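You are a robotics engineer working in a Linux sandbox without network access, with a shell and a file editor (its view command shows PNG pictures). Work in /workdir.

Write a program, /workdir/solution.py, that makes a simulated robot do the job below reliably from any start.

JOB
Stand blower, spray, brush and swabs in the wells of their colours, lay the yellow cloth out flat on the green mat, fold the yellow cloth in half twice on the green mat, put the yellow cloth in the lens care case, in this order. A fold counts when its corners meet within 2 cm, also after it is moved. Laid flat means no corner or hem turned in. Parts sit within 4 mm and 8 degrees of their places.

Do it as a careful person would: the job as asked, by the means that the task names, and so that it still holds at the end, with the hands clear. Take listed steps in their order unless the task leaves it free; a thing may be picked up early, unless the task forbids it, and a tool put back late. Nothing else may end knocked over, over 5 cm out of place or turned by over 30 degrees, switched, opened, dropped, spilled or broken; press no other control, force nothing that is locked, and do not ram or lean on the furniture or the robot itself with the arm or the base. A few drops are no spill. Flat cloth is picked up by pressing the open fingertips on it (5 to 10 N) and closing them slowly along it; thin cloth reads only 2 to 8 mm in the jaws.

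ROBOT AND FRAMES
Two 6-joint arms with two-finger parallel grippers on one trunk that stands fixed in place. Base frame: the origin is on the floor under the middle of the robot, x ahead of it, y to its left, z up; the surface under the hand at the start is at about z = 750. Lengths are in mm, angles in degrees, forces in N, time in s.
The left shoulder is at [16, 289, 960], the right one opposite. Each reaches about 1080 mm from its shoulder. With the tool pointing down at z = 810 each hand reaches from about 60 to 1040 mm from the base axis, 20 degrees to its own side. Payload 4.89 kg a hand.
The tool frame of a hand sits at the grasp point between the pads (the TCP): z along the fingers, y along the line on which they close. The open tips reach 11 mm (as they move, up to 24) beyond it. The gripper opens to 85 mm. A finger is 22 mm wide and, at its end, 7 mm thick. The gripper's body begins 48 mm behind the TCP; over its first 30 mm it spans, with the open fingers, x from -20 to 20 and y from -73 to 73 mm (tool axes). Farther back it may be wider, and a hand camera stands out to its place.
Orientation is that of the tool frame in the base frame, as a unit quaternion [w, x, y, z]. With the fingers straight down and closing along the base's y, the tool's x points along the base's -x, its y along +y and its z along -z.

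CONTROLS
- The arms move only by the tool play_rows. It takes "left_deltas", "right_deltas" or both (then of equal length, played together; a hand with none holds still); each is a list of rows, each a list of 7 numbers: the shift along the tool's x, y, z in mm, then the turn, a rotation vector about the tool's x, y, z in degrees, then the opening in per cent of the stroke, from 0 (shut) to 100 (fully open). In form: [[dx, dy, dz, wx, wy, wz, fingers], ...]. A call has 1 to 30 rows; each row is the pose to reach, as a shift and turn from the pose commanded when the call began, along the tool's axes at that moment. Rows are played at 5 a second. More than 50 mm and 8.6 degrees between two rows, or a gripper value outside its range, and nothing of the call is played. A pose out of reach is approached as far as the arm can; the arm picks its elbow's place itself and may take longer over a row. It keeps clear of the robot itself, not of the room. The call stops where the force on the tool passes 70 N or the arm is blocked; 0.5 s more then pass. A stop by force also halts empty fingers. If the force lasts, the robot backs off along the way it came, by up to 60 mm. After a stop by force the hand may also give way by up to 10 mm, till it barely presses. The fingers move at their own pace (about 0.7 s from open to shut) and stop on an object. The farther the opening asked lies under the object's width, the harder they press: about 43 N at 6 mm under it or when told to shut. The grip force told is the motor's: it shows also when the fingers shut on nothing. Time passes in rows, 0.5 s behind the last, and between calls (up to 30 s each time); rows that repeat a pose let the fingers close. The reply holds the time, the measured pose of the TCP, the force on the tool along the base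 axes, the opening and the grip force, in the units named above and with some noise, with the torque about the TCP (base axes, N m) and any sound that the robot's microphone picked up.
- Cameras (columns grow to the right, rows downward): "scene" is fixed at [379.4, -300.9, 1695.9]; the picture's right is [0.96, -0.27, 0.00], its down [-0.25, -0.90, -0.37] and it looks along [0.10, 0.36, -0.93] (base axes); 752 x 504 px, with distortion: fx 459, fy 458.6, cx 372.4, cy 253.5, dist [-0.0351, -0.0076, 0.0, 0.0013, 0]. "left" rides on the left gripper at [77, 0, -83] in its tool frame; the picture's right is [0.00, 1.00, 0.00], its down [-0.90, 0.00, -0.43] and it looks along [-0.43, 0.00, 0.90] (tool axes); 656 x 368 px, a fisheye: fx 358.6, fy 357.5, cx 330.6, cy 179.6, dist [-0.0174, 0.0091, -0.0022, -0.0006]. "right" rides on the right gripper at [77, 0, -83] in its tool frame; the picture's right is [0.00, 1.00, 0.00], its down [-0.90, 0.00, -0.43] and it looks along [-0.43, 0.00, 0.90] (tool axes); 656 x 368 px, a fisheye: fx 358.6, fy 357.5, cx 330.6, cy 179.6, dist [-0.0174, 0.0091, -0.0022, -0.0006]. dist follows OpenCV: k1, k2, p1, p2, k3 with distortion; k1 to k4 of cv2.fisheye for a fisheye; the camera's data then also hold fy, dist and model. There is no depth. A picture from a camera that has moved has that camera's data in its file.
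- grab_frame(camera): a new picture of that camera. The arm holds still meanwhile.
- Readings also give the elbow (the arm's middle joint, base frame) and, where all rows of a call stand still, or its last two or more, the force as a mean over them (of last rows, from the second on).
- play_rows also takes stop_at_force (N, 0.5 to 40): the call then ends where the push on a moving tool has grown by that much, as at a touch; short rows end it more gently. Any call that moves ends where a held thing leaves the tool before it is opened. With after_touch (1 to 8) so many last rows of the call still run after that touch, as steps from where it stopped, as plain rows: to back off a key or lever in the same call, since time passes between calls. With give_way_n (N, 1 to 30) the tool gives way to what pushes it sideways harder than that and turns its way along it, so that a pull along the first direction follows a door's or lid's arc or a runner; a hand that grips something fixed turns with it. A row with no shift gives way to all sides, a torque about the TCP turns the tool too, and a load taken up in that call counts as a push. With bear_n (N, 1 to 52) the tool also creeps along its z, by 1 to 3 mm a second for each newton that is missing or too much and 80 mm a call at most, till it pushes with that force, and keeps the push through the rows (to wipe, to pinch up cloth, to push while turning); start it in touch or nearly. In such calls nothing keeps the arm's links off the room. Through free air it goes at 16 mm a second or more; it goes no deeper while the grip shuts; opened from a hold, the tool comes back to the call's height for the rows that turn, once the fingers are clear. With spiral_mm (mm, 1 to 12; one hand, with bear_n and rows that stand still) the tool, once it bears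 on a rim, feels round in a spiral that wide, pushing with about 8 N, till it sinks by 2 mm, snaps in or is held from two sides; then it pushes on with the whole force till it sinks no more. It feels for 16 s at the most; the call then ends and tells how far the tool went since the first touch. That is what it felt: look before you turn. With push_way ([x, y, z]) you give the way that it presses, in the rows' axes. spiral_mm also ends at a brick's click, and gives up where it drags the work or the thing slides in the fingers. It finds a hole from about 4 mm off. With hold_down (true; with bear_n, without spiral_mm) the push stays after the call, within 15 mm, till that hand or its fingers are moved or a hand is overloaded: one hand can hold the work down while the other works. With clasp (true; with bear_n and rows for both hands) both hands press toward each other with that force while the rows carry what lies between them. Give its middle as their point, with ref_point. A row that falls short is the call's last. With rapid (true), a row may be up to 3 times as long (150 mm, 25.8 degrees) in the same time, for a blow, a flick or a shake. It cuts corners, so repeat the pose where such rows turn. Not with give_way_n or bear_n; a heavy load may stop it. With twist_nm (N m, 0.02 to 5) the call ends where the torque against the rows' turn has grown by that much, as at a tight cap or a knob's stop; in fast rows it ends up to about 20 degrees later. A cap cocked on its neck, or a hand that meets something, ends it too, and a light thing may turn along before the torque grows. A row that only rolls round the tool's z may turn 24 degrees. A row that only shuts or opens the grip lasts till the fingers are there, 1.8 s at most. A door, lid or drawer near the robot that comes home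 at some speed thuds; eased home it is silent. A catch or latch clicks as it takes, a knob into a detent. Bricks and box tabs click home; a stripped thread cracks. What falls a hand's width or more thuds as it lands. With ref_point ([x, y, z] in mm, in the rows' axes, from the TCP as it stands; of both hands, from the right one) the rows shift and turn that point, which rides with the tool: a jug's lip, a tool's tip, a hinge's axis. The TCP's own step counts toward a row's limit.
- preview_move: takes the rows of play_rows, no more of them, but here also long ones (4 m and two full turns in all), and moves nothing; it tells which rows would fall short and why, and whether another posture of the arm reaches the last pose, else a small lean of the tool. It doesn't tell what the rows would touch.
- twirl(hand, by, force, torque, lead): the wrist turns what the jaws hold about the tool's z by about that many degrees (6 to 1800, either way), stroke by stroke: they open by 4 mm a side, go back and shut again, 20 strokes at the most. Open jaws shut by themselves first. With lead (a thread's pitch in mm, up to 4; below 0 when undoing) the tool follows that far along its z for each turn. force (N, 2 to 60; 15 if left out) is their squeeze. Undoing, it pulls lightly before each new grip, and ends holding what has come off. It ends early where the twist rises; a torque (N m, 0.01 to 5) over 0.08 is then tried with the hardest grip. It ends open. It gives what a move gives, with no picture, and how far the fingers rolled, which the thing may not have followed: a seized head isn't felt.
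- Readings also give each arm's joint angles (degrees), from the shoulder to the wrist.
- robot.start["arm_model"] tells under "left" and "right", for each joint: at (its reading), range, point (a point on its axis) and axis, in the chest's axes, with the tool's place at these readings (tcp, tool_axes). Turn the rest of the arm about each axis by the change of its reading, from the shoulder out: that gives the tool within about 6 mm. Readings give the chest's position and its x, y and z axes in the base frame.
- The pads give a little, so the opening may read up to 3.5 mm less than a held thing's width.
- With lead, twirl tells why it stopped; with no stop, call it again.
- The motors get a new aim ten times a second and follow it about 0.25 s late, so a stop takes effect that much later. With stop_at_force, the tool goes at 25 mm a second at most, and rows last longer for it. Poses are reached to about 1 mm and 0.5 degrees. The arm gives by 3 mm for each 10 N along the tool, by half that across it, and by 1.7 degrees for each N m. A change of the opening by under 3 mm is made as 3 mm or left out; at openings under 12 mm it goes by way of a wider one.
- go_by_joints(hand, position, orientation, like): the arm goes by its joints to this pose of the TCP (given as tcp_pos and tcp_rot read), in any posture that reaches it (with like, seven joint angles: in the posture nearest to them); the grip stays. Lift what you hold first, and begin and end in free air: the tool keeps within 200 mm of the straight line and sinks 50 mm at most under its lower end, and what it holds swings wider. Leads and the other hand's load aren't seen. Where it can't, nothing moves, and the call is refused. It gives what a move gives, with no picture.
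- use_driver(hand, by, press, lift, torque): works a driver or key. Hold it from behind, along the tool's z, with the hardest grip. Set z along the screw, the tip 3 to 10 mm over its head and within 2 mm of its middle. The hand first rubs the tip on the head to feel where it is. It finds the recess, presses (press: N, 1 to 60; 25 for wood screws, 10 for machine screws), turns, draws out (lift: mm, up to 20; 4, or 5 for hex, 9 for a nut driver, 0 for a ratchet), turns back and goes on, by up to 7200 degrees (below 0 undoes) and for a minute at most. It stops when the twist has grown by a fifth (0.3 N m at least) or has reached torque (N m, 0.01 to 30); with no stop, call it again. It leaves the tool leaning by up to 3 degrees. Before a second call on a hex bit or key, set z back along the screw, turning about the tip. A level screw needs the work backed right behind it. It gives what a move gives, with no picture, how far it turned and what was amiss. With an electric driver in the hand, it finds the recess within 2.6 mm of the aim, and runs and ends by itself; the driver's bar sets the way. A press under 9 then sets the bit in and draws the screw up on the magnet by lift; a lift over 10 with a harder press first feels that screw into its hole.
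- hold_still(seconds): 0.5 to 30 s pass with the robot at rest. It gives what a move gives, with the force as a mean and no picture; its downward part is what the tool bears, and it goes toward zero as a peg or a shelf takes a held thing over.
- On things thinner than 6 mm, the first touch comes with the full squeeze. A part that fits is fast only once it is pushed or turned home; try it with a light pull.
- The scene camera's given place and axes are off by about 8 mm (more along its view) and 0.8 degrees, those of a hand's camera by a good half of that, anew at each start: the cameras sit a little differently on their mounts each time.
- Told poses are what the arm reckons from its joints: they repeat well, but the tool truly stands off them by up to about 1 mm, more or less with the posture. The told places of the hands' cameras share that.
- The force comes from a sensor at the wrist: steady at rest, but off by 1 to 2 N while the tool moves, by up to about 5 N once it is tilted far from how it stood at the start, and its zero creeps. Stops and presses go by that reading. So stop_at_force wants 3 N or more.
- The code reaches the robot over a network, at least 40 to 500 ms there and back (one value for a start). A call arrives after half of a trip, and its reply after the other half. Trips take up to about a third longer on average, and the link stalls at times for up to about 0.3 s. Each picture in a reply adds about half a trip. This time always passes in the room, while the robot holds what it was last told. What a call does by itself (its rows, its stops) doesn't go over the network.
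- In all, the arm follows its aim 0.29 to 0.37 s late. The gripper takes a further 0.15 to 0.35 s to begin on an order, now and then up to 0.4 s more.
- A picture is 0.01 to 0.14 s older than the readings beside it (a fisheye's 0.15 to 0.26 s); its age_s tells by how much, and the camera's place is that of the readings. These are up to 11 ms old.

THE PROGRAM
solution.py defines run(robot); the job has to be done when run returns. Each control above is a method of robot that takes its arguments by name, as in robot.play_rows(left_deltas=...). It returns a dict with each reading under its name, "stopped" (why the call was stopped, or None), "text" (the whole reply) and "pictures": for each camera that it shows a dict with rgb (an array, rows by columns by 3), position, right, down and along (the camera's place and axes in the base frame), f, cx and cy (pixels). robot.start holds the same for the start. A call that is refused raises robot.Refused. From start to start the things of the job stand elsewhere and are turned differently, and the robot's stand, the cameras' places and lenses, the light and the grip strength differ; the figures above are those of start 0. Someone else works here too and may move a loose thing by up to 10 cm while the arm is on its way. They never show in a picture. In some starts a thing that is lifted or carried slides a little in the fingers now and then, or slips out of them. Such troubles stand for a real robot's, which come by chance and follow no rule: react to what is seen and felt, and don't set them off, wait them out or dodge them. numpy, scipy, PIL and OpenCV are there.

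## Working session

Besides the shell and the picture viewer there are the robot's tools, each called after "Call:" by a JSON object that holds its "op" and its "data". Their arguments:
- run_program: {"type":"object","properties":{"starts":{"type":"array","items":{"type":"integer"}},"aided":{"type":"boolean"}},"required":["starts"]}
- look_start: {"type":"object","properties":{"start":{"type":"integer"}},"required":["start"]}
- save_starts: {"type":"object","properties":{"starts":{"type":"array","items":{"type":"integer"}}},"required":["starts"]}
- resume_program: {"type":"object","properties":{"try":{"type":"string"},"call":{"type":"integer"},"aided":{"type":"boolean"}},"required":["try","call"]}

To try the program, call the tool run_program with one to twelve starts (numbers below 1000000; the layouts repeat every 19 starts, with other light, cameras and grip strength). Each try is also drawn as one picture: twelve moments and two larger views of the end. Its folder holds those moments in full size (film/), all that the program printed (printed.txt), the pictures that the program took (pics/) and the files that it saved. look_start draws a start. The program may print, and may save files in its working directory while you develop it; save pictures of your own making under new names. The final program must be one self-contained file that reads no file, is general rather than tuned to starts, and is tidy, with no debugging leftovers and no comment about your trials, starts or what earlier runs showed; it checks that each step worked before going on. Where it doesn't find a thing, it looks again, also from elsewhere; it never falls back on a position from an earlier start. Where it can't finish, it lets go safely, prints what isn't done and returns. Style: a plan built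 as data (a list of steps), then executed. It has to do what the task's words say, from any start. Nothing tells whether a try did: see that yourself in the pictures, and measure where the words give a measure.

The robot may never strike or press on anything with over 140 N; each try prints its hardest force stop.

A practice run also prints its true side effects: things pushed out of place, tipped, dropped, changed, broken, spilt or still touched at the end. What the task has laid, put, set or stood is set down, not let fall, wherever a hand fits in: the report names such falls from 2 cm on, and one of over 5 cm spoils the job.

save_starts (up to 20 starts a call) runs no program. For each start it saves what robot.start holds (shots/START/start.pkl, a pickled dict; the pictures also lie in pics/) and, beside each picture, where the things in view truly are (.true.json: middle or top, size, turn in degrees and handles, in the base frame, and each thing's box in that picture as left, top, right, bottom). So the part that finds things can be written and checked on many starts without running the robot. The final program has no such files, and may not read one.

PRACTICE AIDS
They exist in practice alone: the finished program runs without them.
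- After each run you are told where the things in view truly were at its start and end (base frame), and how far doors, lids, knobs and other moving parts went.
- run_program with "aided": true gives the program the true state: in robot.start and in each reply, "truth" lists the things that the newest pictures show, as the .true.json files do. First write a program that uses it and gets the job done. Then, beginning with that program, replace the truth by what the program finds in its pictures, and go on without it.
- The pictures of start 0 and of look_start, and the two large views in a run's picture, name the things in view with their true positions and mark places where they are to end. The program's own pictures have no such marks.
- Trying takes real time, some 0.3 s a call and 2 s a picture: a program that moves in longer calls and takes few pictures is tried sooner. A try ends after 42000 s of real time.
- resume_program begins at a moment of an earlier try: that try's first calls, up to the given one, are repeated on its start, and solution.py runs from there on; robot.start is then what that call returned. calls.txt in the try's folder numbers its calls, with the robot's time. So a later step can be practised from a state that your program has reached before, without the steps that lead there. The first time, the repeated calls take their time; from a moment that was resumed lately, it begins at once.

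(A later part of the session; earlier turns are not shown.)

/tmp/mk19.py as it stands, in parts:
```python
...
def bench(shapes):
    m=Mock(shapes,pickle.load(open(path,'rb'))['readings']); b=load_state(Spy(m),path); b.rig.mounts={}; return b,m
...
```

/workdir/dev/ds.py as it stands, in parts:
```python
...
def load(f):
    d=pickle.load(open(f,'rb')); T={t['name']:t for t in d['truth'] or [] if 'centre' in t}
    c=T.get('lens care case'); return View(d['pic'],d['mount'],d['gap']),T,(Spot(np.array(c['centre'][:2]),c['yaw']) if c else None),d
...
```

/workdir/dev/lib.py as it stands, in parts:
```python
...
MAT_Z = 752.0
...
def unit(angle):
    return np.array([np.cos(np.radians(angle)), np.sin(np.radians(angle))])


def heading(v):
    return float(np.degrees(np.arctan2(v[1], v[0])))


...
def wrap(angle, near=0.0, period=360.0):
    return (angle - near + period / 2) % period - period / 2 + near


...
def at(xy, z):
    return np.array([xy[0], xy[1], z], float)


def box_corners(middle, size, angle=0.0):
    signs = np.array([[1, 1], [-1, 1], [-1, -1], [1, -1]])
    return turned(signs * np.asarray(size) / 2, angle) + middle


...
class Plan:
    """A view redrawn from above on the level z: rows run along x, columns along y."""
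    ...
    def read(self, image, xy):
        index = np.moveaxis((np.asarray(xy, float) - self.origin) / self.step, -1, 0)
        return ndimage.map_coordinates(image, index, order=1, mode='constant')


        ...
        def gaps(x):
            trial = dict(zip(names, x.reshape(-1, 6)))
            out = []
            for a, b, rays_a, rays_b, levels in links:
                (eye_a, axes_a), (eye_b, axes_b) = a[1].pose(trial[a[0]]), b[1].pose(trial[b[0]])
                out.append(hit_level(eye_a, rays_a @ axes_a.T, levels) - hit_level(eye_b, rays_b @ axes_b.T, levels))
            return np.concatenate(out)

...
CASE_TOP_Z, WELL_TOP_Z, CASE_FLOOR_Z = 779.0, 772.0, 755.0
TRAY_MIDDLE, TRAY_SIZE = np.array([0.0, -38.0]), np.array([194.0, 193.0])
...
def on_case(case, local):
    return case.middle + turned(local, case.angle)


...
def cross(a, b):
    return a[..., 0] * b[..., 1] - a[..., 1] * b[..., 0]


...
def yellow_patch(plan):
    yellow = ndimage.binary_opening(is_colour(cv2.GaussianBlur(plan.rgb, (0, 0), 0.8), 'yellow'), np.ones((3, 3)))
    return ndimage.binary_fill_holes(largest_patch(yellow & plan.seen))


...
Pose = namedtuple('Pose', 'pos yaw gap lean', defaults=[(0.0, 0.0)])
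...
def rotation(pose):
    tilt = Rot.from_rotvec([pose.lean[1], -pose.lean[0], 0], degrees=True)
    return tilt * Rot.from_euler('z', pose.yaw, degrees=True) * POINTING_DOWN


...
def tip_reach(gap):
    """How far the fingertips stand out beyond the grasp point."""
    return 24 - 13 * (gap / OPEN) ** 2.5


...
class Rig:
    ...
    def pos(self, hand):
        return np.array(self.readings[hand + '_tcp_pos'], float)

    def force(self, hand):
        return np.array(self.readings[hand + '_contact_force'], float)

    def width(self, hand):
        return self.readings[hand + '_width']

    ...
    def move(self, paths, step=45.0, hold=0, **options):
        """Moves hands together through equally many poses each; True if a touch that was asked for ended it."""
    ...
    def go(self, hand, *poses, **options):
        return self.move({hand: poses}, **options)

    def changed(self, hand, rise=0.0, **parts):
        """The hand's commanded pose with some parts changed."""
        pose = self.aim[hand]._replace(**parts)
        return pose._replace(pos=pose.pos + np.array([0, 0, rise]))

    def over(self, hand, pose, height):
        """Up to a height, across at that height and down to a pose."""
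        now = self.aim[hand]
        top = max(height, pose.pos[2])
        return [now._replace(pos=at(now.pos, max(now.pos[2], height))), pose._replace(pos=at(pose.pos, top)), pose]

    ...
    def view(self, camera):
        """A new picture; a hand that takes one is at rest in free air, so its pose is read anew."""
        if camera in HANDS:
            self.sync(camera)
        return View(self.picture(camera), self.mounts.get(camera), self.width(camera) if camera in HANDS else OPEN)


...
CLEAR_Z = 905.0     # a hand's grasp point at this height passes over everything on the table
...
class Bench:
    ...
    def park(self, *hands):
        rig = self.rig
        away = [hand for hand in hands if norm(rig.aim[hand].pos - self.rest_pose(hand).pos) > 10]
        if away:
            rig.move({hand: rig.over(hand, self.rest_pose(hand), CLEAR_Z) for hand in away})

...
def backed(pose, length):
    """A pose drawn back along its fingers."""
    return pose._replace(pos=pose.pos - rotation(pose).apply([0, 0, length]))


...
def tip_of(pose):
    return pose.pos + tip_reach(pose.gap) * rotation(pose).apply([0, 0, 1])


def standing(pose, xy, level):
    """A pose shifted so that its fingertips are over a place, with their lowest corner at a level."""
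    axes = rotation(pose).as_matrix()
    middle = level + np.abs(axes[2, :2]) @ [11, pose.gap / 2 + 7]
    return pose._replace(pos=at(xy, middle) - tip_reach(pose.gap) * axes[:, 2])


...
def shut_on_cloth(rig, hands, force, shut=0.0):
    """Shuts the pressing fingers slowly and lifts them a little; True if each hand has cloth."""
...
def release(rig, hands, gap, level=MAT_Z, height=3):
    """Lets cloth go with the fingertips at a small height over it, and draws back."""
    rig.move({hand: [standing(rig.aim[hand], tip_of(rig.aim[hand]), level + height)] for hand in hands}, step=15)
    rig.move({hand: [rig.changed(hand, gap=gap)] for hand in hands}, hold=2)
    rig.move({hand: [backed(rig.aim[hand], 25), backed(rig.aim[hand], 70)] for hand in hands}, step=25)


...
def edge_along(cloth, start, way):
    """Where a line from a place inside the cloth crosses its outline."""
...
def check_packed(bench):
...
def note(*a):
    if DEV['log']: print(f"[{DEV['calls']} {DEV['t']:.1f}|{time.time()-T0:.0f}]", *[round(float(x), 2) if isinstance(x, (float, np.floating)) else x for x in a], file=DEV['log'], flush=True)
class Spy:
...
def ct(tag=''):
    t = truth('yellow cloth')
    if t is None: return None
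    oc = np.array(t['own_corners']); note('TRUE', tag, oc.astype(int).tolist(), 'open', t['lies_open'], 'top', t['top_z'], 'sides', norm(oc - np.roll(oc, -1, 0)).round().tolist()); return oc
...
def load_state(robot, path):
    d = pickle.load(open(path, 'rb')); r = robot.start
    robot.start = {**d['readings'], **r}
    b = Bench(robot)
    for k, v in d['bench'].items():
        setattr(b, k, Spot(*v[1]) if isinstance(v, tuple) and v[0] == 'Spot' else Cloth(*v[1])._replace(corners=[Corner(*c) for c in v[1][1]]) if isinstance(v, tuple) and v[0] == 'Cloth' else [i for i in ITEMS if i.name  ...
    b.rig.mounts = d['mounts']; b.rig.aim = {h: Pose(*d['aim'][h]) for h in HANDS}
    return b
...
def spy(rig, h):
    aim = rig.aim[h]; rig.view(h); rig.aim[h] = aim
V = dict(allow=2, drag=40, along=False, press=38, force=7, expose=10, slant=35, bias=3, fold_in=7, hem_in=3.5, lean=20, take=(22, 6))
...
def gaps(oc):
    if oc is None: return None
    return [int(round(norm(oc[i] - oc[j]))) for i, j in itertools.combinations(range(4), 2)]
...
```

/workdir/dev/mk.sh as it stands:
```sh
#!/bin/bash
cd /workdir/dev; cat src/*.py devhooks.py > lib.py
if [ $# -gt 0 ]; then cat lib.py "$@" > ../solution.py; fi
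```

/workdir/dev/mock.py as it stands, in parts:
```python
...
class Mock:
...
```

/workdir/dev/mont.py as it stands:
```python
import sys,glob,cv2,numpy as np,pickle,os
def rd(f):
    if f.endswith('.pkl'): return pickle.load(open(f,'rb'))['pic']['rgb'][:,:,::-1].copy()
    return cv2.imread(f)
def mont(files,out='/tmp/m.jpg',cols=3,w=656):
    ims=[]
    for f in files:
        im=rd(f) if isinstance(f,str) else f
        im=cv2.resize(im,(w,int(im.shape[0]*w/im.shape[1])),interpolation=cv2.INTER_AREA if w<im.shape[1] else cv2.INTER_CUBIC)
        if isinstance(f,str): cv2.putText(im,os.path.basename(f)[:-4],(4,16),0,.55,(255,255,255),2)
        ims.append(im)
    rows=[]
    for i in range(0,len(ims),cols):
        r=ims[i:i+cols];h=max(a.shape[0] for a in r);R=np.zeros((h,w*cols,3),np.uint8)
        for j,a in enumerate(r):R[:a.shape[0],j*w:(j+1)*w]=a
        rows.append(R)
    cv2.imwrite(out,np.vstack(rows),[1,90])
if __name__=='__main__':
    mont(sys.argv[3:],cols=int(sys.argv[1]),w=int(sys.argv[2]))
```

View /tmp/m.jpg

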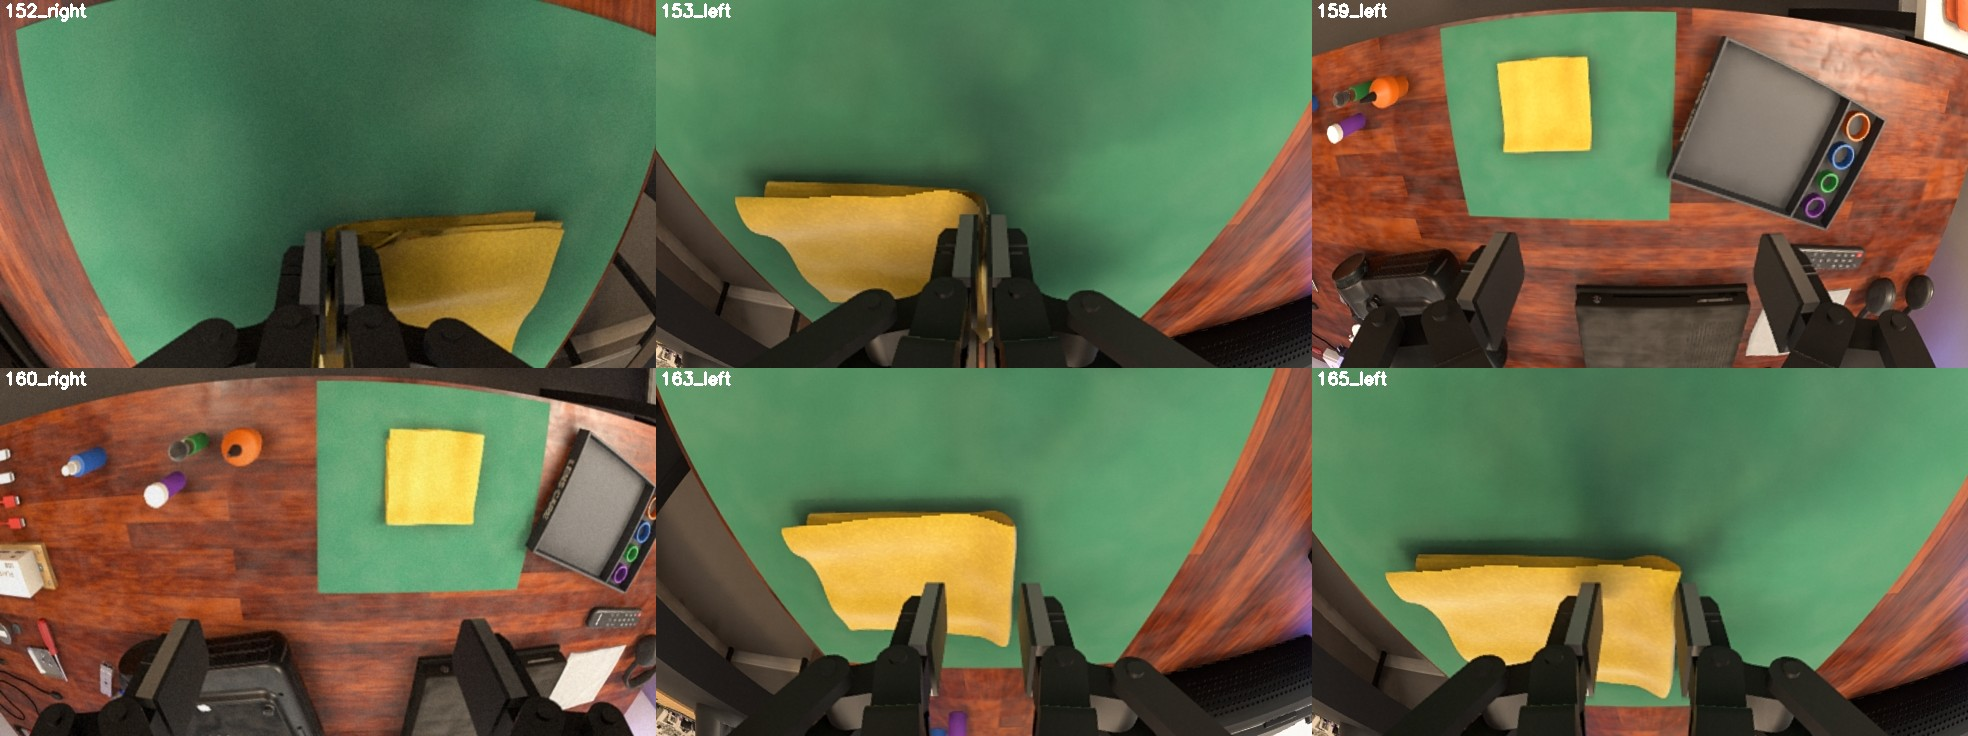

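```bash
cd /workdir; cat /tmp/mk25.py; cat dev/mock.py | head -80; cat dev/counter; grep -n counter dev/e2*.py | head -3; cat dev/sh.sh; sed -n '/^class Plan/,/^def /p' dev/src/10_camera.py; sed -n '/^Corner\|^Cloth/,$p' dev/src/20_vision.py
```

```text
import sys; sys.argv=['x','171']; sys.path.insert(0,'/workdir/dev')
from mock import *
exec(open('/workdir/dev/e25.py').read(), lib.__dict__)
path='/workdir/runs/007_start64/state_room.pkl'
lib.locate_case=lambda bench,hand,view=None: bench.case
lib.find_case=lambda *a: None
lib.lens=lambda oc: [0,0,0,0]
m=Mock([box_corners([545,6],[128,246],35),box_corners([520,-4],[126,126],1)],pickle.load(open(path,'rb'))['readings']); b=load_state(Spy(m),path); b.rig.mounts={}
m.shapes.append(box_corners(on_case(b.case,TRAY_MIDDLE),[126,126],b.case.angle)); m.shapes.append(m.shapes[-1])
V.update(tol=30, bias=0, lean=25, gap=40., fold_in=5, hem_in=6, rise=32, go=99, lspread=0, rlean=12, rfollow=0.7, turn=35,low=17)
lib.gaps=lambda oc:[0]
see_cloth(b,np.array([545,6.])); print(lib.fold2(b)); lib.pack2(b); print(DEV['t'])
import sys, os; sys.path.insert(0,'/workdir'); sys.path.insert(0,'/workdir/dev')
os.makedirs('/tmp/mock_start%s'%(sys.argv[1] if len(sys.argv)>1 else 0),exist_ok=True); os.chdir('/tmp/mock_start%s'%(sys.argv[1] if len(sys.argv)>1 else 0))
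import lib; from lib import *
st=pickle.load(open('/workdir/shots/7/start.pkl','rb'))
CAM=np.array([[0,1,0],[-.9026,0,-.4305],[-.4305,0,.9026]]).T
class Mock:
    class Refused(Exception): pass
    def __init__(s,shapes,readings):
        s.start={**st,**readings}; s.r={k:v for k,v in s.start.items() if k!='pictures'}; s.shapes=shapes; s.t=0; s.held=False
    def pose(s,h):
        w,x,y,z=s.r[h+'_tcp_rot']; return np.array(s.r[h+'_tcp_pos'],float),Rot.from_quat([x,y,z,w])
    def play_rows(s,**k):
        stopped=None
        for h in HANDS:
            rows=k.get(h+'_deltas')
            if not rows: continue
            assert 1<=len(rows)<=30
            p,R=s.pose(h); last=(np.zeros(3),Rot.identity())
            if 'stop_at_force' in k: rows=rows[:max(len(rows)//5,1)]; stopped='touch'
            for r in rows:
                q=Rot.from_rotvec(r[3:6],degrees=True)
                assert norm(r[:3]-last[0])<=50 and np.degrees((last[1].inv()*q).magnitude())<=8.6,(r,last)
                last=(np.array(r[:3]),q)
            p=p+R.apply(last[0]); R=R*last[1]; g=rows[-1][6]*.85
            if 'bear_n' in k: p[2]=777
            if p[2]<772: print('LOW',h,p)
            if g==0: s.held=True
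            if g>0 and s.held and s.r[h+'_width']<3: s.held=False; s.shapes=s.shapes[1:] or s.shapes
            x,y,z,w=R.as_quat(); s.r.update({h+'_tcp_pos':p.tolist(),h+'_tcp_rot':[w,x,y,z],h+'_width':max(g,2.)})
        s.t+=len(k.get("left_deltas") or k["right_deltas"])*.2+.7
        return {**s.r,'stopped':stopped,'text':'','time_s':s.t}
    def grab_frame(s,camera):
        pic=dict(st['pictures'][camera])
        if camera!='scene':
            p,R=s.pose(camera); pic['position']=p+R.apply([77,0,-83]); A=R.as_matrix()@CAM
            pic['right'],pic['down'],pic['along']=A.T
        v=View(pic); H,W=v.rgb.shape[:2]; px=np.stack(np.meshgrid(np.arange(W),np.arange(H)),-1).reshape(-1,2)
        xy=v.on_level(px,754); im=np.zeros((H*W,3),np.uint8)+[110,50,35]
        im[box_distance(xy,[544,10],MAT_SIZE)<0]=[70,140,95]
        poly=s.shapes[0]
        if s.held and len(s.shapes)==3: poly=box_corners([545,55],[124,150],2)
        im=im.reshape(H,W,3).astype(np.uint8)
        if len(poly)==4: poly=np.concatenate([np.linspace(a,b,30) for a,b in zip(poly,np.roll(poly,-1,0))])
        uv=v.project(np.column_stack([poly,np.full(len(poly),754)])); uv=uv[uv[:,0]>-999]
        if len(uv): cv2.fillPoly(im,[np.int32(uv*16)],(230,185,50),shift=4)
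        pic['rgb']=im
        return {'pictures':{camera:pic},'time_s':s.t}
def rec(n):
    d=pickle.load(open(f'/workdir/runs/{n}_right.pkl','rb')); t=[x for x in d['truth'] if x['name']=='yellow cloth'][0]; m=[x for x in d['truth'] if x['name']=='green mat'][0]
    return find_cloth([View(d['pic'],d['mount'])],t['centre'][:2]).outline[::2]-m['top'][:2]+[544,10]
if __name__=='__main__':
    shapes=[rec('007_start64/v106'),rec('007_start64/v117'),rec('007_start49/v161'),rec('007_start73/v178'),rec('007_start64/v137')+[0,20],box_corners([545,5],[124,246],2),box_corners([545,66],[128,130],2),box_corners([550,290],[128,130],-19)]
    path='/workdir/runs/007_start64/state_room.pkl'
    b=load_state(Spy(Mock(shapes,pickle.load(open(path,'rb'))['readings'])),path); b.rig.mounts={}
    lib.locate_case=lambda bench,hand,view=None: bench.case
    for f in (lay_flat,fold_once,fold_again,pack): f(b); print('done',f.__name__,DEV['t'])
    hang_out(b,b.cloth,0); b.cloth=see_cloth(b,b.cloth.middle); give_up_hold(b); print(search_cloth(b))
2#!/bin/bash
cd /workdir/runs/$(ls /workdir/runs | tail -1); pwd; grep -E "TRUE|PINCH|SIDES|ENDS|GAPS|Error|FACE|ways|$1" log.txt | grep -v "TRUE seen" | sed 's/array//g; s/  */ /g; s/\.0\b//g' | cut -c1-190; python ../../dev/mont.py ${2:-4} ${3:-450} v*.pkl
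class Plan:
    """A view redrawn from above on the level z: rows run along x, columns along y."""

    def __init__(self, view, middle, half, z, step=1.0):
        self.view, self.z, self.step = view, z, step
        self.origin = np.asarray(middle, float)[:2] - half
        count = int(2 * half / step) + 1
        self.xy = self.origin + step * np.stack(np.mgrid[:count, :count], -1)
        uv = view.project(np.dstack([self.xy, np.full((count, count), z)])).astype(np.float32)
        self.rgb = cv2.remap(view.rgb, uv[..., 0], uv[..., 1], cv2.INTER_LINEAR)
        self.seen = cv2.remap(view.clear * 255, uv[..., 0], uv[..., 1], cv2.INTER_LINEAR) > 250

    def place(self, pixels):
        return self.origin + self.step * np.asarray(pixels, float)[..., ::-1]

    def read(self, image, xy):
        index = np.moveaxis((np.asarray(xy, float) - self.origin) / self.step, -1, 0)
        return ndimage.map_coordinates(image, index, order=1, mode='constant')


def peak(scores):
Corner = namedtuple('Corner', 'tip inward angle rise index')
# outline: anticlockwise from above; middle, size, angle: the smallest rectangle round it.
Cloth = namedtuple('Cloth', 'outline corners area middle size angle')


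def cross(a, b):
    return a[..., 0] * b[..., 1] - a[..., 1] * b[..., 0]


def area_of(outline):
    return cross(outline, np.roll(outline, -1, axis=0)).sum() / 2


def line_through(points):
    """A point and the direction of the best line through points."""
    middle = points.mean(axis=0)
    way = np.linalg.svd(points - middle, full_matrices=False)[2][0]
    return middle, way * np.sign(way @ (points[-1] - points[0]))


def meeting(a, b):
    return a[0] + a[1] * cross(b[0] - a[0], b[1]) / cross(a[1], b[1])


def yellow_patch(plan):
    yellow = ndimage.binary_opening(is_colour(cv2.GaussianBlur(plan.rgb, (0, 0), 0.8), 'yellow'), np.ones((3, 3)))
    return ndimage.binary_fill_holes(largest_patch(yellow & plan.seen))


def outline_of(plan, patch):
    contours, _ = cv2.findContours(patch.astype(np.uint8), cv2.RETR_EXTERNAL, cv2.CHAIN_APPROX_NONE)
    points = ndimage.gaussian_filter1d(plan.place(contours[0][:, 0]), 1.5, axis=0, mode='wrap')
    points = points if area_of(points) > 0 else points[::-1]
    points = np.vstack([points, points[:1]])
    along = np.concatenate([[0], np.cumsum(norm(np.diff(points, axis=0)))])
    return np.column_stack([np.interp(np.arange(0, along[-1], SPACING), along, c) for c in points.T])


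def corners_of(outline, rises):
    """The pointed places of an outline."""
    before, after = outline - np.roll(outline, 9, axis=0), np.roll(outline, -9, axis=0) - outline
    turns = np.degrees(np.arctan2(cross(before, after), (before * after).sum(axis=1)))
    rises = ndimage.uniform_filter1d(rises, 31, mode='wrap')
    corners = []
    for index in np.flatnonzero((turns > 35) & (turns == ndimage.maximum_filter1d(turns, 15, mode='wrap'))):
        one, two = (line_through(outline.take(index + way * np.arange(2, 17), axis=0, mode='wrap')) for way in (1, -1))
        angle = wrap(heading(two[1]) - heading(one[1]), 180)
        if 20 < angle < 150:
            tip = meeting(one, two)
            tip = tip if norm(tip - outline[index]) < 5 else outline[index]
            corners.append(Corner(tip, heading(one[1]) + angle / 2, angle, rises[index], index))
    return corners


def find_cloth(views, near, level=MAT_Z, whole=True, half=300):
    """The cloth as far as the views agree on it; with `whole`, None unless each shows all of it."""
    plans = [Plan(view, near, half, level + 2) for view in views]
    patches = [yellow_patch(plan) for plan in plans]
    if whole and any((patch & ~ndimage.binary_erosion(plan.seen, iterations=3)).any() for plan, patch in zip(plans, patches)):
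        return None
    common = largest_patch(np.all(patches, axis=0))
    if common.sum() < 3000:
        return None
    outline = outline_of(plans[0], common)
    rises = plans[0].read(ndimage.distance_transform_edt(np.any(patches, axis=0)), outline) - 1
    middle, size, angle = cv2.minAreaRect(outline.astype(np.float32))
    size = size[::-1] if abs(wrap(angle, 0, 180)) > 45 else size
    return Cloth(outline, corners_of(outline, rises), common.sum(), np.array(middle), np.array(size), wrap(angle, 0, 90))


def corner_near(cloth, xy, within):
    corners = [c for c in (cloth.corners if cloth else []) if norm(c.tip - xy) < within]
    return min(corners, key=lambda c: norm(c.tip - xy), default=None)


def is_flat(cloth, allowance):
    """Four square corners, a full side apart, round the full area: no corner or hem is turned in."""
    tips = np.array([c.tip for c in cloth.corners if abs(c.angle - 90) < 13 + allowance]).reshape(-1, 2)
    return (len(tips) == 4 and np.abs(norm(tips - np.roll(tips, 1, axis=0)) - CLOTH_SIDE).max() < 7 + allowance
            and cloth.area > CLOTH_SIDE * (CLOTH_SIDE - 4 - allowance))
```

```bash
cd /workdir/dev; cat > e26.py <<'EOF'
def press(rig, grips, force, level=MAT_Z):
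    touches = {hand: standing(grip, grip.pos, level) for hand, grip in grips.items()}
    rig.move({hand: [backed(pose, 18), backed(pose, 6)] for hand, pose in touches.items()}, step=15, hold=1)
    rig.move({hand: [rig.aim[hand]] for hand in grips}, hold=5, bear_n=force)
def crease_seen(b, hand, edge, outward):
    rig = b.rig; pose = Pose(at(edge, MAT_Z + 125), heading(outward) - 90, 40.)
    rig.go(hand, *rig.over(hand, pose._replace(pos=pose.pos + at(unit(heading(outward) + 90), 0) * 25), CLEAR_Z), hold=2)
    plan = Plan(rig.view(hand), edge, 50, MAT_Z + 9, 1.0); pts = plan.xy[yellow_patch(plan)] - edge
    side = cross(outward, pts); ahead = np.median([(pts[np.abs(side - t) < 1] @ outward).max() for t in range(-14, 15, 4)])
    note('CREASE', edge, ahead); return edge + outward * ahead
def rocked(pin, outward, gap, rock):
    """pin: outer tip edge of the inner finger"""
    pose = Pose(None, heading(outward) - 90, float(gap), outward * rock)
    across, along = at(outward * unit(rock)[0], unit(rock)[1]), rotation(pose).apply([0, 0, 1])
    return pose._replace(pos=pin + across * (gap / 2 + 7) - along * tip_reach(gap))
def scoop(b, edge, outward, inside, stages, force=6):
    rig, hand = b.rig, 'left'
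    first = rocked(at(edge - outward * (inside + 7), MAT_Z + 7), outward, *stages[0][0])
    rig.go(hand, backed(first, 25), backed(first, 5), step=20, hold=1)
    rig.go(hand, rig.aim[hand], hold=5, bear_n=force); spy(rig, hand)
    pin = at(edge - outward * (inside + 7), MAT_Z + 7 + rig.aim[hand].pos[2] - first.pos[2]); note('PIN', pin)
    for stage in stages[1:]:
        rig.go(hand, *[rocked(pin, outward, *s) for s in stage], hold=1, bear_n=force); spy(rig, hand); ct('stage')
    rig.go(hand, rig.changed(hand, 10), hold=2); note('PINCH', rig.width(hand)); spy(rig, hand)
def hang_and_lay(b, outward, flip=False, lean=0):
    rig, hand = b.rig, 'left'; begin, b.busy = rig.aim[hand]._replace(lean=(0., 0.)), hand
    rig.go(hand, *[standing(begin, begin.pos[:2] - outward * back, MAT_Z + rise) for back, rise in ((5, 35), (30, 90), (45, 150))], step=20, hold=2)
    spy(rig, hand); rig.view('scene'); note('GAPS hang', gaps(ct('hang')), rig.width(hand))
    if rig.width(hand) < V['least']: return
    way = wrap(b.case.angle + 90); roll = 90 if flip else -90
    wall = on_case(b.case, TRAY_MIDDLE) - unit(way) * TRAY_SIZE[0] / 2
    path = [standing(Pose(None, wrap(way + roll, -30), 0.0, -unit(way) * lean * share), wall + unit(way) * ahead, CASE_FLOOR_Z + rise)
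            for ahead, rise, share in ((-26, 150, 0), (-26, 104, 0), (0, 102, 0), (30, 96, .3), (55, 78, .6), (72, 55, 1), (90, 32, 1), (148, 14, 1))]
    rig.go(hand, path[0], step=25, hold=2); rig.go(hand, *path[1:4], step=12); spy(rig, hand); ct('comb')
    rig.go(hand, *path[4:], step=12, hold=1); spy(rig, hand); note('GAPS laid', gaps(ct('laid')), rig.force(hand), rig.width(hand)); b.busy = None
    release(rig, [hand], 16, CASE_FLOOR_Z, 8); check_packed(b)
def trailer(hold, course, tray, way):
    """places and headings of the hold"""
    line, path = unit(way), []
    middle = hold - unit(course) * 55
    while (hold - tray) @ line < 50 and len(path) < 90:
        goal = tray + line * ((hold - tray) @ line + 45)
        hold = hold + 8 * unit(course + np.clip(wrap(heading(goal - hold) - course), -60, 60))
        course = wrap(heading(hold - middle), course); middle = hold - unit(course) * 55
        path.append((hold, course))
    return path
def t_drag(b, edge, outward):
    rig, hand = b.rig, 'left'; course = heading(outward)
    grip = Pose(at(edge - outward * (V['fold_in'] + 10), CLEAR_Z), course, 40., -outward * 25)
    rig.go(hand, backed(standing(grip, grip.pos, MAT_Z), 70))
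    press(rig, {hand: grip}, 7, MAT_Z + 4); ok = shut_on_cloth(rig, [hand], 7); spy(rig, hand); rig.view('scene'); ct('pinched')
    if not ok: return
    tray, way = on_case(b.case, TRAY_MIDDLE), wrap(b.case.angle + 90); b.busy = hand
    path = trailer(tip_of(rig.aim[hand])[:2], course, tray, way); note('PATH', [(np.round(p).tolist(), round(c)) for p, c in path[::4]])
    poses = [standing(Pose(None, c, 0., -unit(c) * 25), p, MAT_Z + np.interp((p - tray) @ unit(way) + 97, [-70, -25, 50, 120], [16, 37, 37, 14])) for p, c in path]
    third = len(poses) // 3
    for part in (poses[:third:2], poses[third:2 * third:2], poses[2 * third:-1:2] + poses[-1:]):
        rig.go(hand, *part, step=18); spy(rig, hand); note('GAPS drag', gaps(ct('drag')), rig.width(hand))
    b.busy = None; release(rig, [hand], 36, CASE_FLOOR_Z, 8); check_packed(b)
def run(robot):
    b = load_state(Spy(robot), '/workdir/runs/036_start178/state_packet.pkl')
    k = int(open('/workdir/dev/counter').read()); open('/workdir/dev/counter', 'w').write(str(k + 1)); note('VARIANT', k)
    V.update(tol=30, fold_in=7, least=2.8)
    try:
        b.park('right'); p = b.cloth; outward = unit(p.angle); edge = crease_seen(b, 'left', edge_along(p, p.middle, outward), outward)
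        if k == 0:
            scoop(b, edge, outward, 22, [[(32, -8)], [(26, -9), (20, -10), (20, -10)], [(20, 5), (17, 20), (14, 35)], [(11.9, 33), (11.9, 0)], [(0, 0)]]); hang_and_lay(b, outward)
        if k == 1: t_drag(b, edge, outward)
    except Exception: note(traceback.format_exc()); print('exception')
EOF
./mk.sh e26.py; cat > /tmp/mk26.py <<'EOF'
import sys; sys.argv=['x','171']; sys.path.insert(0,'/workdir/dev')
from mock import *
exec(open('/workdir/dev/e26.py').read(), lib.__dict__)
path='/workdir/runs/036_start178/state_packet.pkl'
lib.locate_case=lambda bench,hand,view=None: bench.case
lib.check_packed=lambda b: None
for k in (0,1):
    m=Mock([box_corners([516,0],[131,126],1)],pickle.load(open(path,'rb'))['readings']); open('/workdir/dev/counter','w').write(str(k))
    ls=lib.load_state
    def ls2(r,p):
        b=ls(r,p); b.rig.mounts={}; return b
    lib.load_state=ls2; lib.run(m); lib.load_state=ls; print(open('log.txt').read()[-2500:])
EOF
python3 /tmp/mk26.py | cut -c1-330; echo -n 0 > counter
```

```text
Traceback (most recent call last):
  File "/tmp/mk26.py", line 12, in <module>
    lib.load_state=ls2; lib.run(m); lib.load_state=ls; print(open('log.txt').read()[-2500:])
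                        ~~~~~~~^^^
  File "<string>", line 61, in run
  File "/tmp/mk26.py", line 11, in ls2
    b=ls(r,p); b.rig.mounts={}; return b
  File "/workdir/dev/lib.py", line 2216, in load_state
    setattr(b, k, Spot(*v[1]) if isinstance(v, tuple) and v[0] == 'Spot' else Cloth(*v[1])._replace(corners=[Corner(*c) for c in v[1][1]]) if isinstance(v, tuple) and v[0] == 'Cloth' else [i for i in ITEMS if i.name in v] if k == 'stood' else v)
                                                          ^^^^^^^^^^^^^^
ValueError: The truth value of an array with more than one element is ambiguous. Use a.any() or a.all()
```

```bash
cd /workdir/dev; sed -i "s/isinstance(v, tuple) and v\[0\] == 'Spot'/isinstance(v, tuple) and str(v[0]) == 'Spot'/; s/isinstance(v, tuple) and v\[0\] == 'Cloth'/isinstance(v, tuple) and str(v[0]) == 'Cloth'/" devhooks.py; ./mk.sh e26.py; python3 /tmp/mk26.py | cut -c1-400; echo -n 0 > counter; sed -n 125,135p ../runs/036_start178/calls.txt | cut -c1-150
```

```text
[0 0.0|0] VARIANT 0
[1 3.1|0] move None {} ('right', array([ 340., -520., 1030.]), array([ 0.3,  0.6, -0.2]), 85.0)
[2 7.0|0] move None {} ('left', array([580.37,  26.06, 877.  ]), array([ 0.3, -0.1,  0.1]), 39.99999999999999)
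[3 7.0|0] view left
[3 7.0|0] CREASE [580.99   1.07] 0.01
[4 8.9|0] move None {} ('left', array([578.66,   1.01, 783.4 ]), array([ 0.3, -0.1,  0.1]), 32.0)
[5 10.8|0] move None {'bear_n': 6} ('left', array([578.66,   1.01, 777.  ]), array([ 0.3, -0.1,  0.1]), 32.0)
[6 10.8|0] view left
[6 10.8|0] PIN [552.01   0.34 755.77]
[7 12.3|0] move None {'bear_n': 6} ('left', array([573.1 ,   0.87, 777.  ]), array([ 0.3, -0.1,  0.1]), 19.999999999999996)
[8 12.3|0] view left
[8 12.3|0] TRUE stage [[468, -63, 753], [458, -54, 753], [455, -60, 760], [454, -57, 761]] open 0.27 top 770.0 sides [13.0, 10.0, 3.0, 17.0]
[9 14.4|0] move None {'bear_n': 6} ('left', array([550.11,   0.3 , 777.  ]), array([ 0.3, -0.1,  0.1]), 13.999999999999998)
[10 14.4|0] view left
[10 14.4|0] TRUE stage [[468, -63, 753], [458, -54, 753], [455, -60, 760], [454, -57, 761]] open 0.27 top 770.0 sides [13.0, 10.0, 3.0, 17.0]
[11 16.5|0] move None {'bear_n': 6} ('left', array([563.92,   0.64, 777.  ]), array([ 0.3, -0.1,  0.1]), 11.9)
[12 16.5|0] view left
[12 16.5|0] TRUE stage [[468, -63, 753], [458, -54, 753], [455, -60, 760], [454, -57, 761]] open 0.27 top 770.0 sides [13.0, 10.0, 3.0, 17.0]
[13 17.6|0] move None {'bear_n': 6} ('left', array([559.01,   0.52, 777.  ]), array([ 0.3, -0.1,  0.1]), 2.0)
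[14 17.6|0] view left
[14 17.6|0] TRUE stage [[468, -63, 753], [458, -54, 753], [455, -60, 760], [454, -57, 761]] open 0.27 top 770.0 sides [13.0, 10.0, 3.0, 17.0]
[15 18.9|0] move None {} ('left', array([559.01,   0.52, 787.  ]), array([ 0.3, -0.1,  0.1]), 2.0)
[15 18.9|0] PINCH 2.0
[16 18.9|0] view left
[17 22.0|0] move None {} ('left', array([514.02,  -0.6 , 927.8 ]), array([ 0.3, -0.1,  0.1]), 2.0)
[18 22.0|1] view left
[19 22.0|1] view scene
[19 22.0|1] TRUE hang [[468, -63, 753], [458, -54, 753], [455, -60, 760], [454, -57, 761]] open 0.27 top 770.0 sides [13.0, 10.0, 3.0, 17.0]
[19 22.0|1] GAPS hang [13, 15, 17, 10, 9, 3] 2.0

30.]), array([ 0.3,  0.6, -0.2]), 85.0)
[21 7.0|1] move None {} ('left', array([580.37,  26.06, 877.  ]), array([ 0.3, -0.1,  0.1]), 39.99999999999999)
[22 7.0|1] view left
[22 7.0|1] CREASE [580.99   1.07] 0.01
[23 10.7|1] move None {} ('left', array([602.89,   1.61, 840.05]), array([ 0.3, -0.1,  0.1]), 39.99999999999999)
[24 12.6|1] move None {} ('left', array([575.85,   0.94, 786.05]), array([ 0.3, -0.1,  0.1]), 39.99999999999999)
[25 14.5|1] move None {'bear_n': 7} ('left', array([575.85,   0.94, 777.  ]), array([ 0.3, -0.1,  0.1]), 39.99999999999999)
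[26 16.0|1] move None {'bear_n': 7} ('left', array([575.85,   0.94, 777.  ]), array([ 0.3, -0.1,  0.1]), 2.0)
[27 17.3|1] move None {} ('left', array([575.85,   0.94, 791.  ]), array([ 0.3, -0.1,  0.1]), 2.0)
[27 17.3|1] PINCH [2.0] [2.0]
[28 17.3|1] view left
[29 17.3|1] view scene
[29 17.3|1] TRUE pinched [[468, -63, 753], [458, -54, 753], [455, -60, 760], [454, -57, 761]] open 0.27 top 770.0 sides [13.0, 10.0, 3.0, 17.0]
[29 17.3|1] PATH [([569.0, 8.0], 8), ([575.0, 39.0], 35), ([567.0, 69.0], 62), ([548.0, 95.0], 87), ([532.0, 123.0], 100), ([523.0, 153.0], 102), ([523.0, 185.0], 97), ([529.0, 217.0], 90), ([537.0, 248.0], 84), ([546.0, 278.0], 79), ([556.0, 309.0], 76), ([566.0, 339.0], 74)]
[30 22.4|1] move None {} ('left', array([538.84, 118.35, 796.3 ]), array([ 0.3, -0.1,  0.1]), 2.0)
[31 22.4|1] view left
[31 22.4|1] TRUE drag [[468, -63, 753], [458, -54, 753], [455, -60, 760], [454, -57, 761]] open 0.27 top 770.0 sides [13.0, 10.0, 3.0, 17.0]
[31 22.4|1] GAPS drag [13, 15, 17, 10, 9, 3] 2.0
[32 24.7|1] move None {} ('left', array([531.84, 234.75, 817.3 ]), array([ 0.3, -0.1,  0.1]), 2.0)
[33 24.7|1] view left
[33 24.7|1] TRUE drag [[468, -63, 753], [458, -54, 753], [455, -60, 760], [454, -57, 761]] open 0.27 top 770.0 sides [13.0, 10.0, 3.0, 17.0]
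[33 24.7|1] GAPS drag [13, 15, 17, 10, 9, 3] 2.0
[34 27.0|1] move None {} ('left', array([569.74, 348.97, 794.3 ]), array([ 0.3, -0.1,  0.1]), 2.0)
[35 27.0|1] view left
[35 27.0|1] TRUE drag [[468, -63, 753], [458, -54, 753], [455, -60, 760], [454, -57, 761]] open 0.27 top 770.0 sides [13.0, 10.0, 3.0, 17.0]
[35 27.0|1] GAPS drag [13, 15, 17, 10, 9, 3] 2.0
[36 27.9|1] move None {} ('left', array([569.74, 348.97, 791.3 ]), array([ 0.3, -0.1,  0.1]), 2.0)
[37 29.2|1] move None {} ('left', array([569.74, 348.97, 791.3 ]), array([ 0.3, -0.1,  0.1]), 36.0)
[38 30.5|1] move None {} ('left', array([577.76, 377.45, 854.74]), array([ 0.3, -0.1,  0.1]), 36.0)

125 265.6 s play_rows
126 268.2 s play_rows
127 269.6 s play_rows
128 274.3 s play_rows
129 274.4 s grab_frame
130 274.6 s grab_frame
131 277.8 s play_rows
132 282.3 s play_rows
133 282.4 s grab_frame
134 284.1 s play_rows
135 284.2 s grab_frame
```

Call:
{"op": "resume_program", "data": {"try": "036_start178", "call": 130, "aided": true}}

```text
start 178: the program ran to its end; ended at 316 s after 29 calls; force stops 0; side effects: none; picture: runs/037_start178/film.png
truly, at the start (base frame, mm): lens care case middle [563.0, 177.0, 766.0], turned -19.0 degrees; orange air blower middle [471.0, -236.0, 799.0], turned 100.0 degrees; blue spray bottle middle [474.0, -469.0, 791.0], turned -47.0 degrees; green lens brush middle [466.0, -300.0, 794.0], turned 124.0 degrees; purple swab tube middle [518.0, -341.0, 787.0], turned -135.0 degrees; yellow cloth middle [618.0, -301.0, 767.0], its own corners [[630.0, -200.0, 751.0], [580.0, -280.0, 751.0], [547.0, -411.0, 751.0], [713.0, -287.0, 755.0]], 35% lying open; green mat top [544.0, 10.0, 752.0], turned -90.0 degrees; lens care case top [551.0, 142.0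, 757.0], turned -19.0 degrees; lens cap middle [783.0, -433.0, 822.0], turned -78.0 degrees; focus ring middle [792.0, -431.0, 822.0], turned to 20.0 degrees (shut 0.0, open 120.0); console power button middle [824.0, 57.0, 788.0], slid to -0.0 (shut 0.0, open 2.0); tilt foot middle [826.0, -356.0, 857.0], turned -77.0 degrees; rubber foot middle [831.0, -222.0, 868.0], turned -78.0 degrees; rubber foot middle [880.0, -445.0, 868.0], turned -78.0 degrees; red video plug middle [526.0, -703.0, 756.0], turned 0.0 degrees; white power plug middle [483.0, -703.0, 755.0], turned 0.0 degrees
truly, at the end (base frame, mm): lens care case middle [562.0, 325.0, 765.0], turned -19.0 degrees; orange air blower middle [471.0, -236.0, 799.0], turned 100.0 degrees; blue spray bottle middle [474.0, -469.0, 791.0], turned -47.0 degrees; green lens brush middle [466.0, -300.0, 794.0], turned 124.0 degrees; purple swab tube middle [518.0, -341.0, 787.0], turned -135.0 degrees; yellow cloth middle [550.0, 290.0, 761.0], its own corners [[587.0, 221.0, 758.0], [582.0, 217.0, 762.0], [582.0, 215.0, 769.0], [582.0, 216.0, 770.0]], 27% lying open; green mat top [544.0, 10.0, 752.0], turned -90.0 degrees; lens care case top [550.0, 290.0, 756.0], turned -19.0 degrees; white power plug middle [441.0, -703.0, 755.0], turned 0.0 degrees; white power plug middle [483.0, -703.0, 755.0], turned 0.0 degrees; red video plug middle [526.0, -703.0, 756.0], turned 0.0 degrees; remote control middle [770.0, 450.0, 759.0], turned -6.0 degrees; red video plug middle [568.0, -703.0, 756.0], turned 0.0 degrees; console power button middle [824.0, 57.0, 788.0], slid to -0.0 (shut 0.0, open 2.0); white power lead middle [462.0, -831.0, 753.0]
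truly, parts that move: focus ring turns from 0 (shut) to 120 (open) degrees: 20 at the start, 20 to 20 on the way, 20 at the end; console power button slides from 0 (shut) to 2 (open) mm: -0 at the start, -0 to -0 on the way, -0 at the end
```

```bash
cd /workdir/dev; ./sh.sh "PIN|CREASE|VARIANT|bear" 4 490
```

```text
/workdir/runs/037_start178
[0 0|762] VARIANT 0
[3 281.6|786] CREASE [580.99 1.07] -4.9
[5 286.1|817] move None {'bear_n': 6} ('left', ([573. , 1.7, 778. ]), ([0.2, 1.1, 6.9]), 31.4)
[6 286.1|820] PIN [547.1 0.22 756.77]
[7 287.7|836] move None {'bear_n': 6} ('left', ([569.8, 0.3, 778.4]), ([3.2, 0.6, 5.3]), 20.5)
[8 287.7|839] TRUE stage [[468, -63, 753], [458, -54, 755], [456, -60, 761], [456, -57, 762]] open 0.26 top 769 sides [14, 9, 3, 16]
[9 290.7|886] move None {'bear_n': 6} ('left', ([545.9, -0.4, 778.1]), ([2.4, 0.8, 6.9]), 15.2)
[10 290.7|890] TRUE stage [[468, -63, 753], [458, -54, 754], [456, -60, 760], [455, -57, 762]] open 0.26 top 775 sides [13, 9, 4, 17]
[11 292.9|925] move None {'bear_n': 6} ('left', ([561.2, 1.2, 781.3]), ([ 3.9, -0.9, 5.4]), 11.6)
[12 292.9|928] TRUE stage [[468, -63, 753], [458, -54, 754], [455, -60, 760], [455, -57, 761]] open 0.26 top 774 sides [13, 9, 3, 16]
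[13 294.8|955] move None {'bear_n': 6} ('left', ([554.1, 0.6, 781.1]), ([3.2, 0.5, 4.1]), 4.3)
[14 294.8|958] TRUE stage [[468, -63, 753], [454, -55, 753], [450, -61, 759], [449, -58, 760]] open 0.25 top 774 sides [16, 9, 3, 21]
[15 296.2|981] PINCH 4.3
[19 299.4|1035] TRUE hang [[512, -56, 793], [508, -49, 786], [498, -51, 786], [495, -48, 790]] open 0.11 top 915 sides [11, 10, 6, 19]
[19 299.4|1035] GAPS hang [11, 16, 19, 10, 14, 6] 4.3
[22 305.3|1132] TRUE comb [[556, 164, 757], [554, 156, 753], [554, 148, 756], [559, 150, 758]] open 0.16 top 865 sides [9, 9, 6, 14]
[24 309.3|1216] TRUE laid [[587, 221, 758], [582, 217, 762], [582, 215, 768], [582, 215, 770]] open 0.25 top 785 sides [8, 6, 2, 14]
[24 309.3|1216] GAPS laid [8, 13, 14, 6, 8, 2] [ 0.1 -0.6 0.5] 4.3
[29 315.6|1286] TRUE tray [[587, 221, 758], [582, 217, 762], [582, 215, 769], [582, 216, 770]] open 0.27 top 772 sides [8, 7, 1, 14]
[29 315.6|1286] GAPS tray [8, 13, 14, 7, 8, 1] [130.56 134.12]
```

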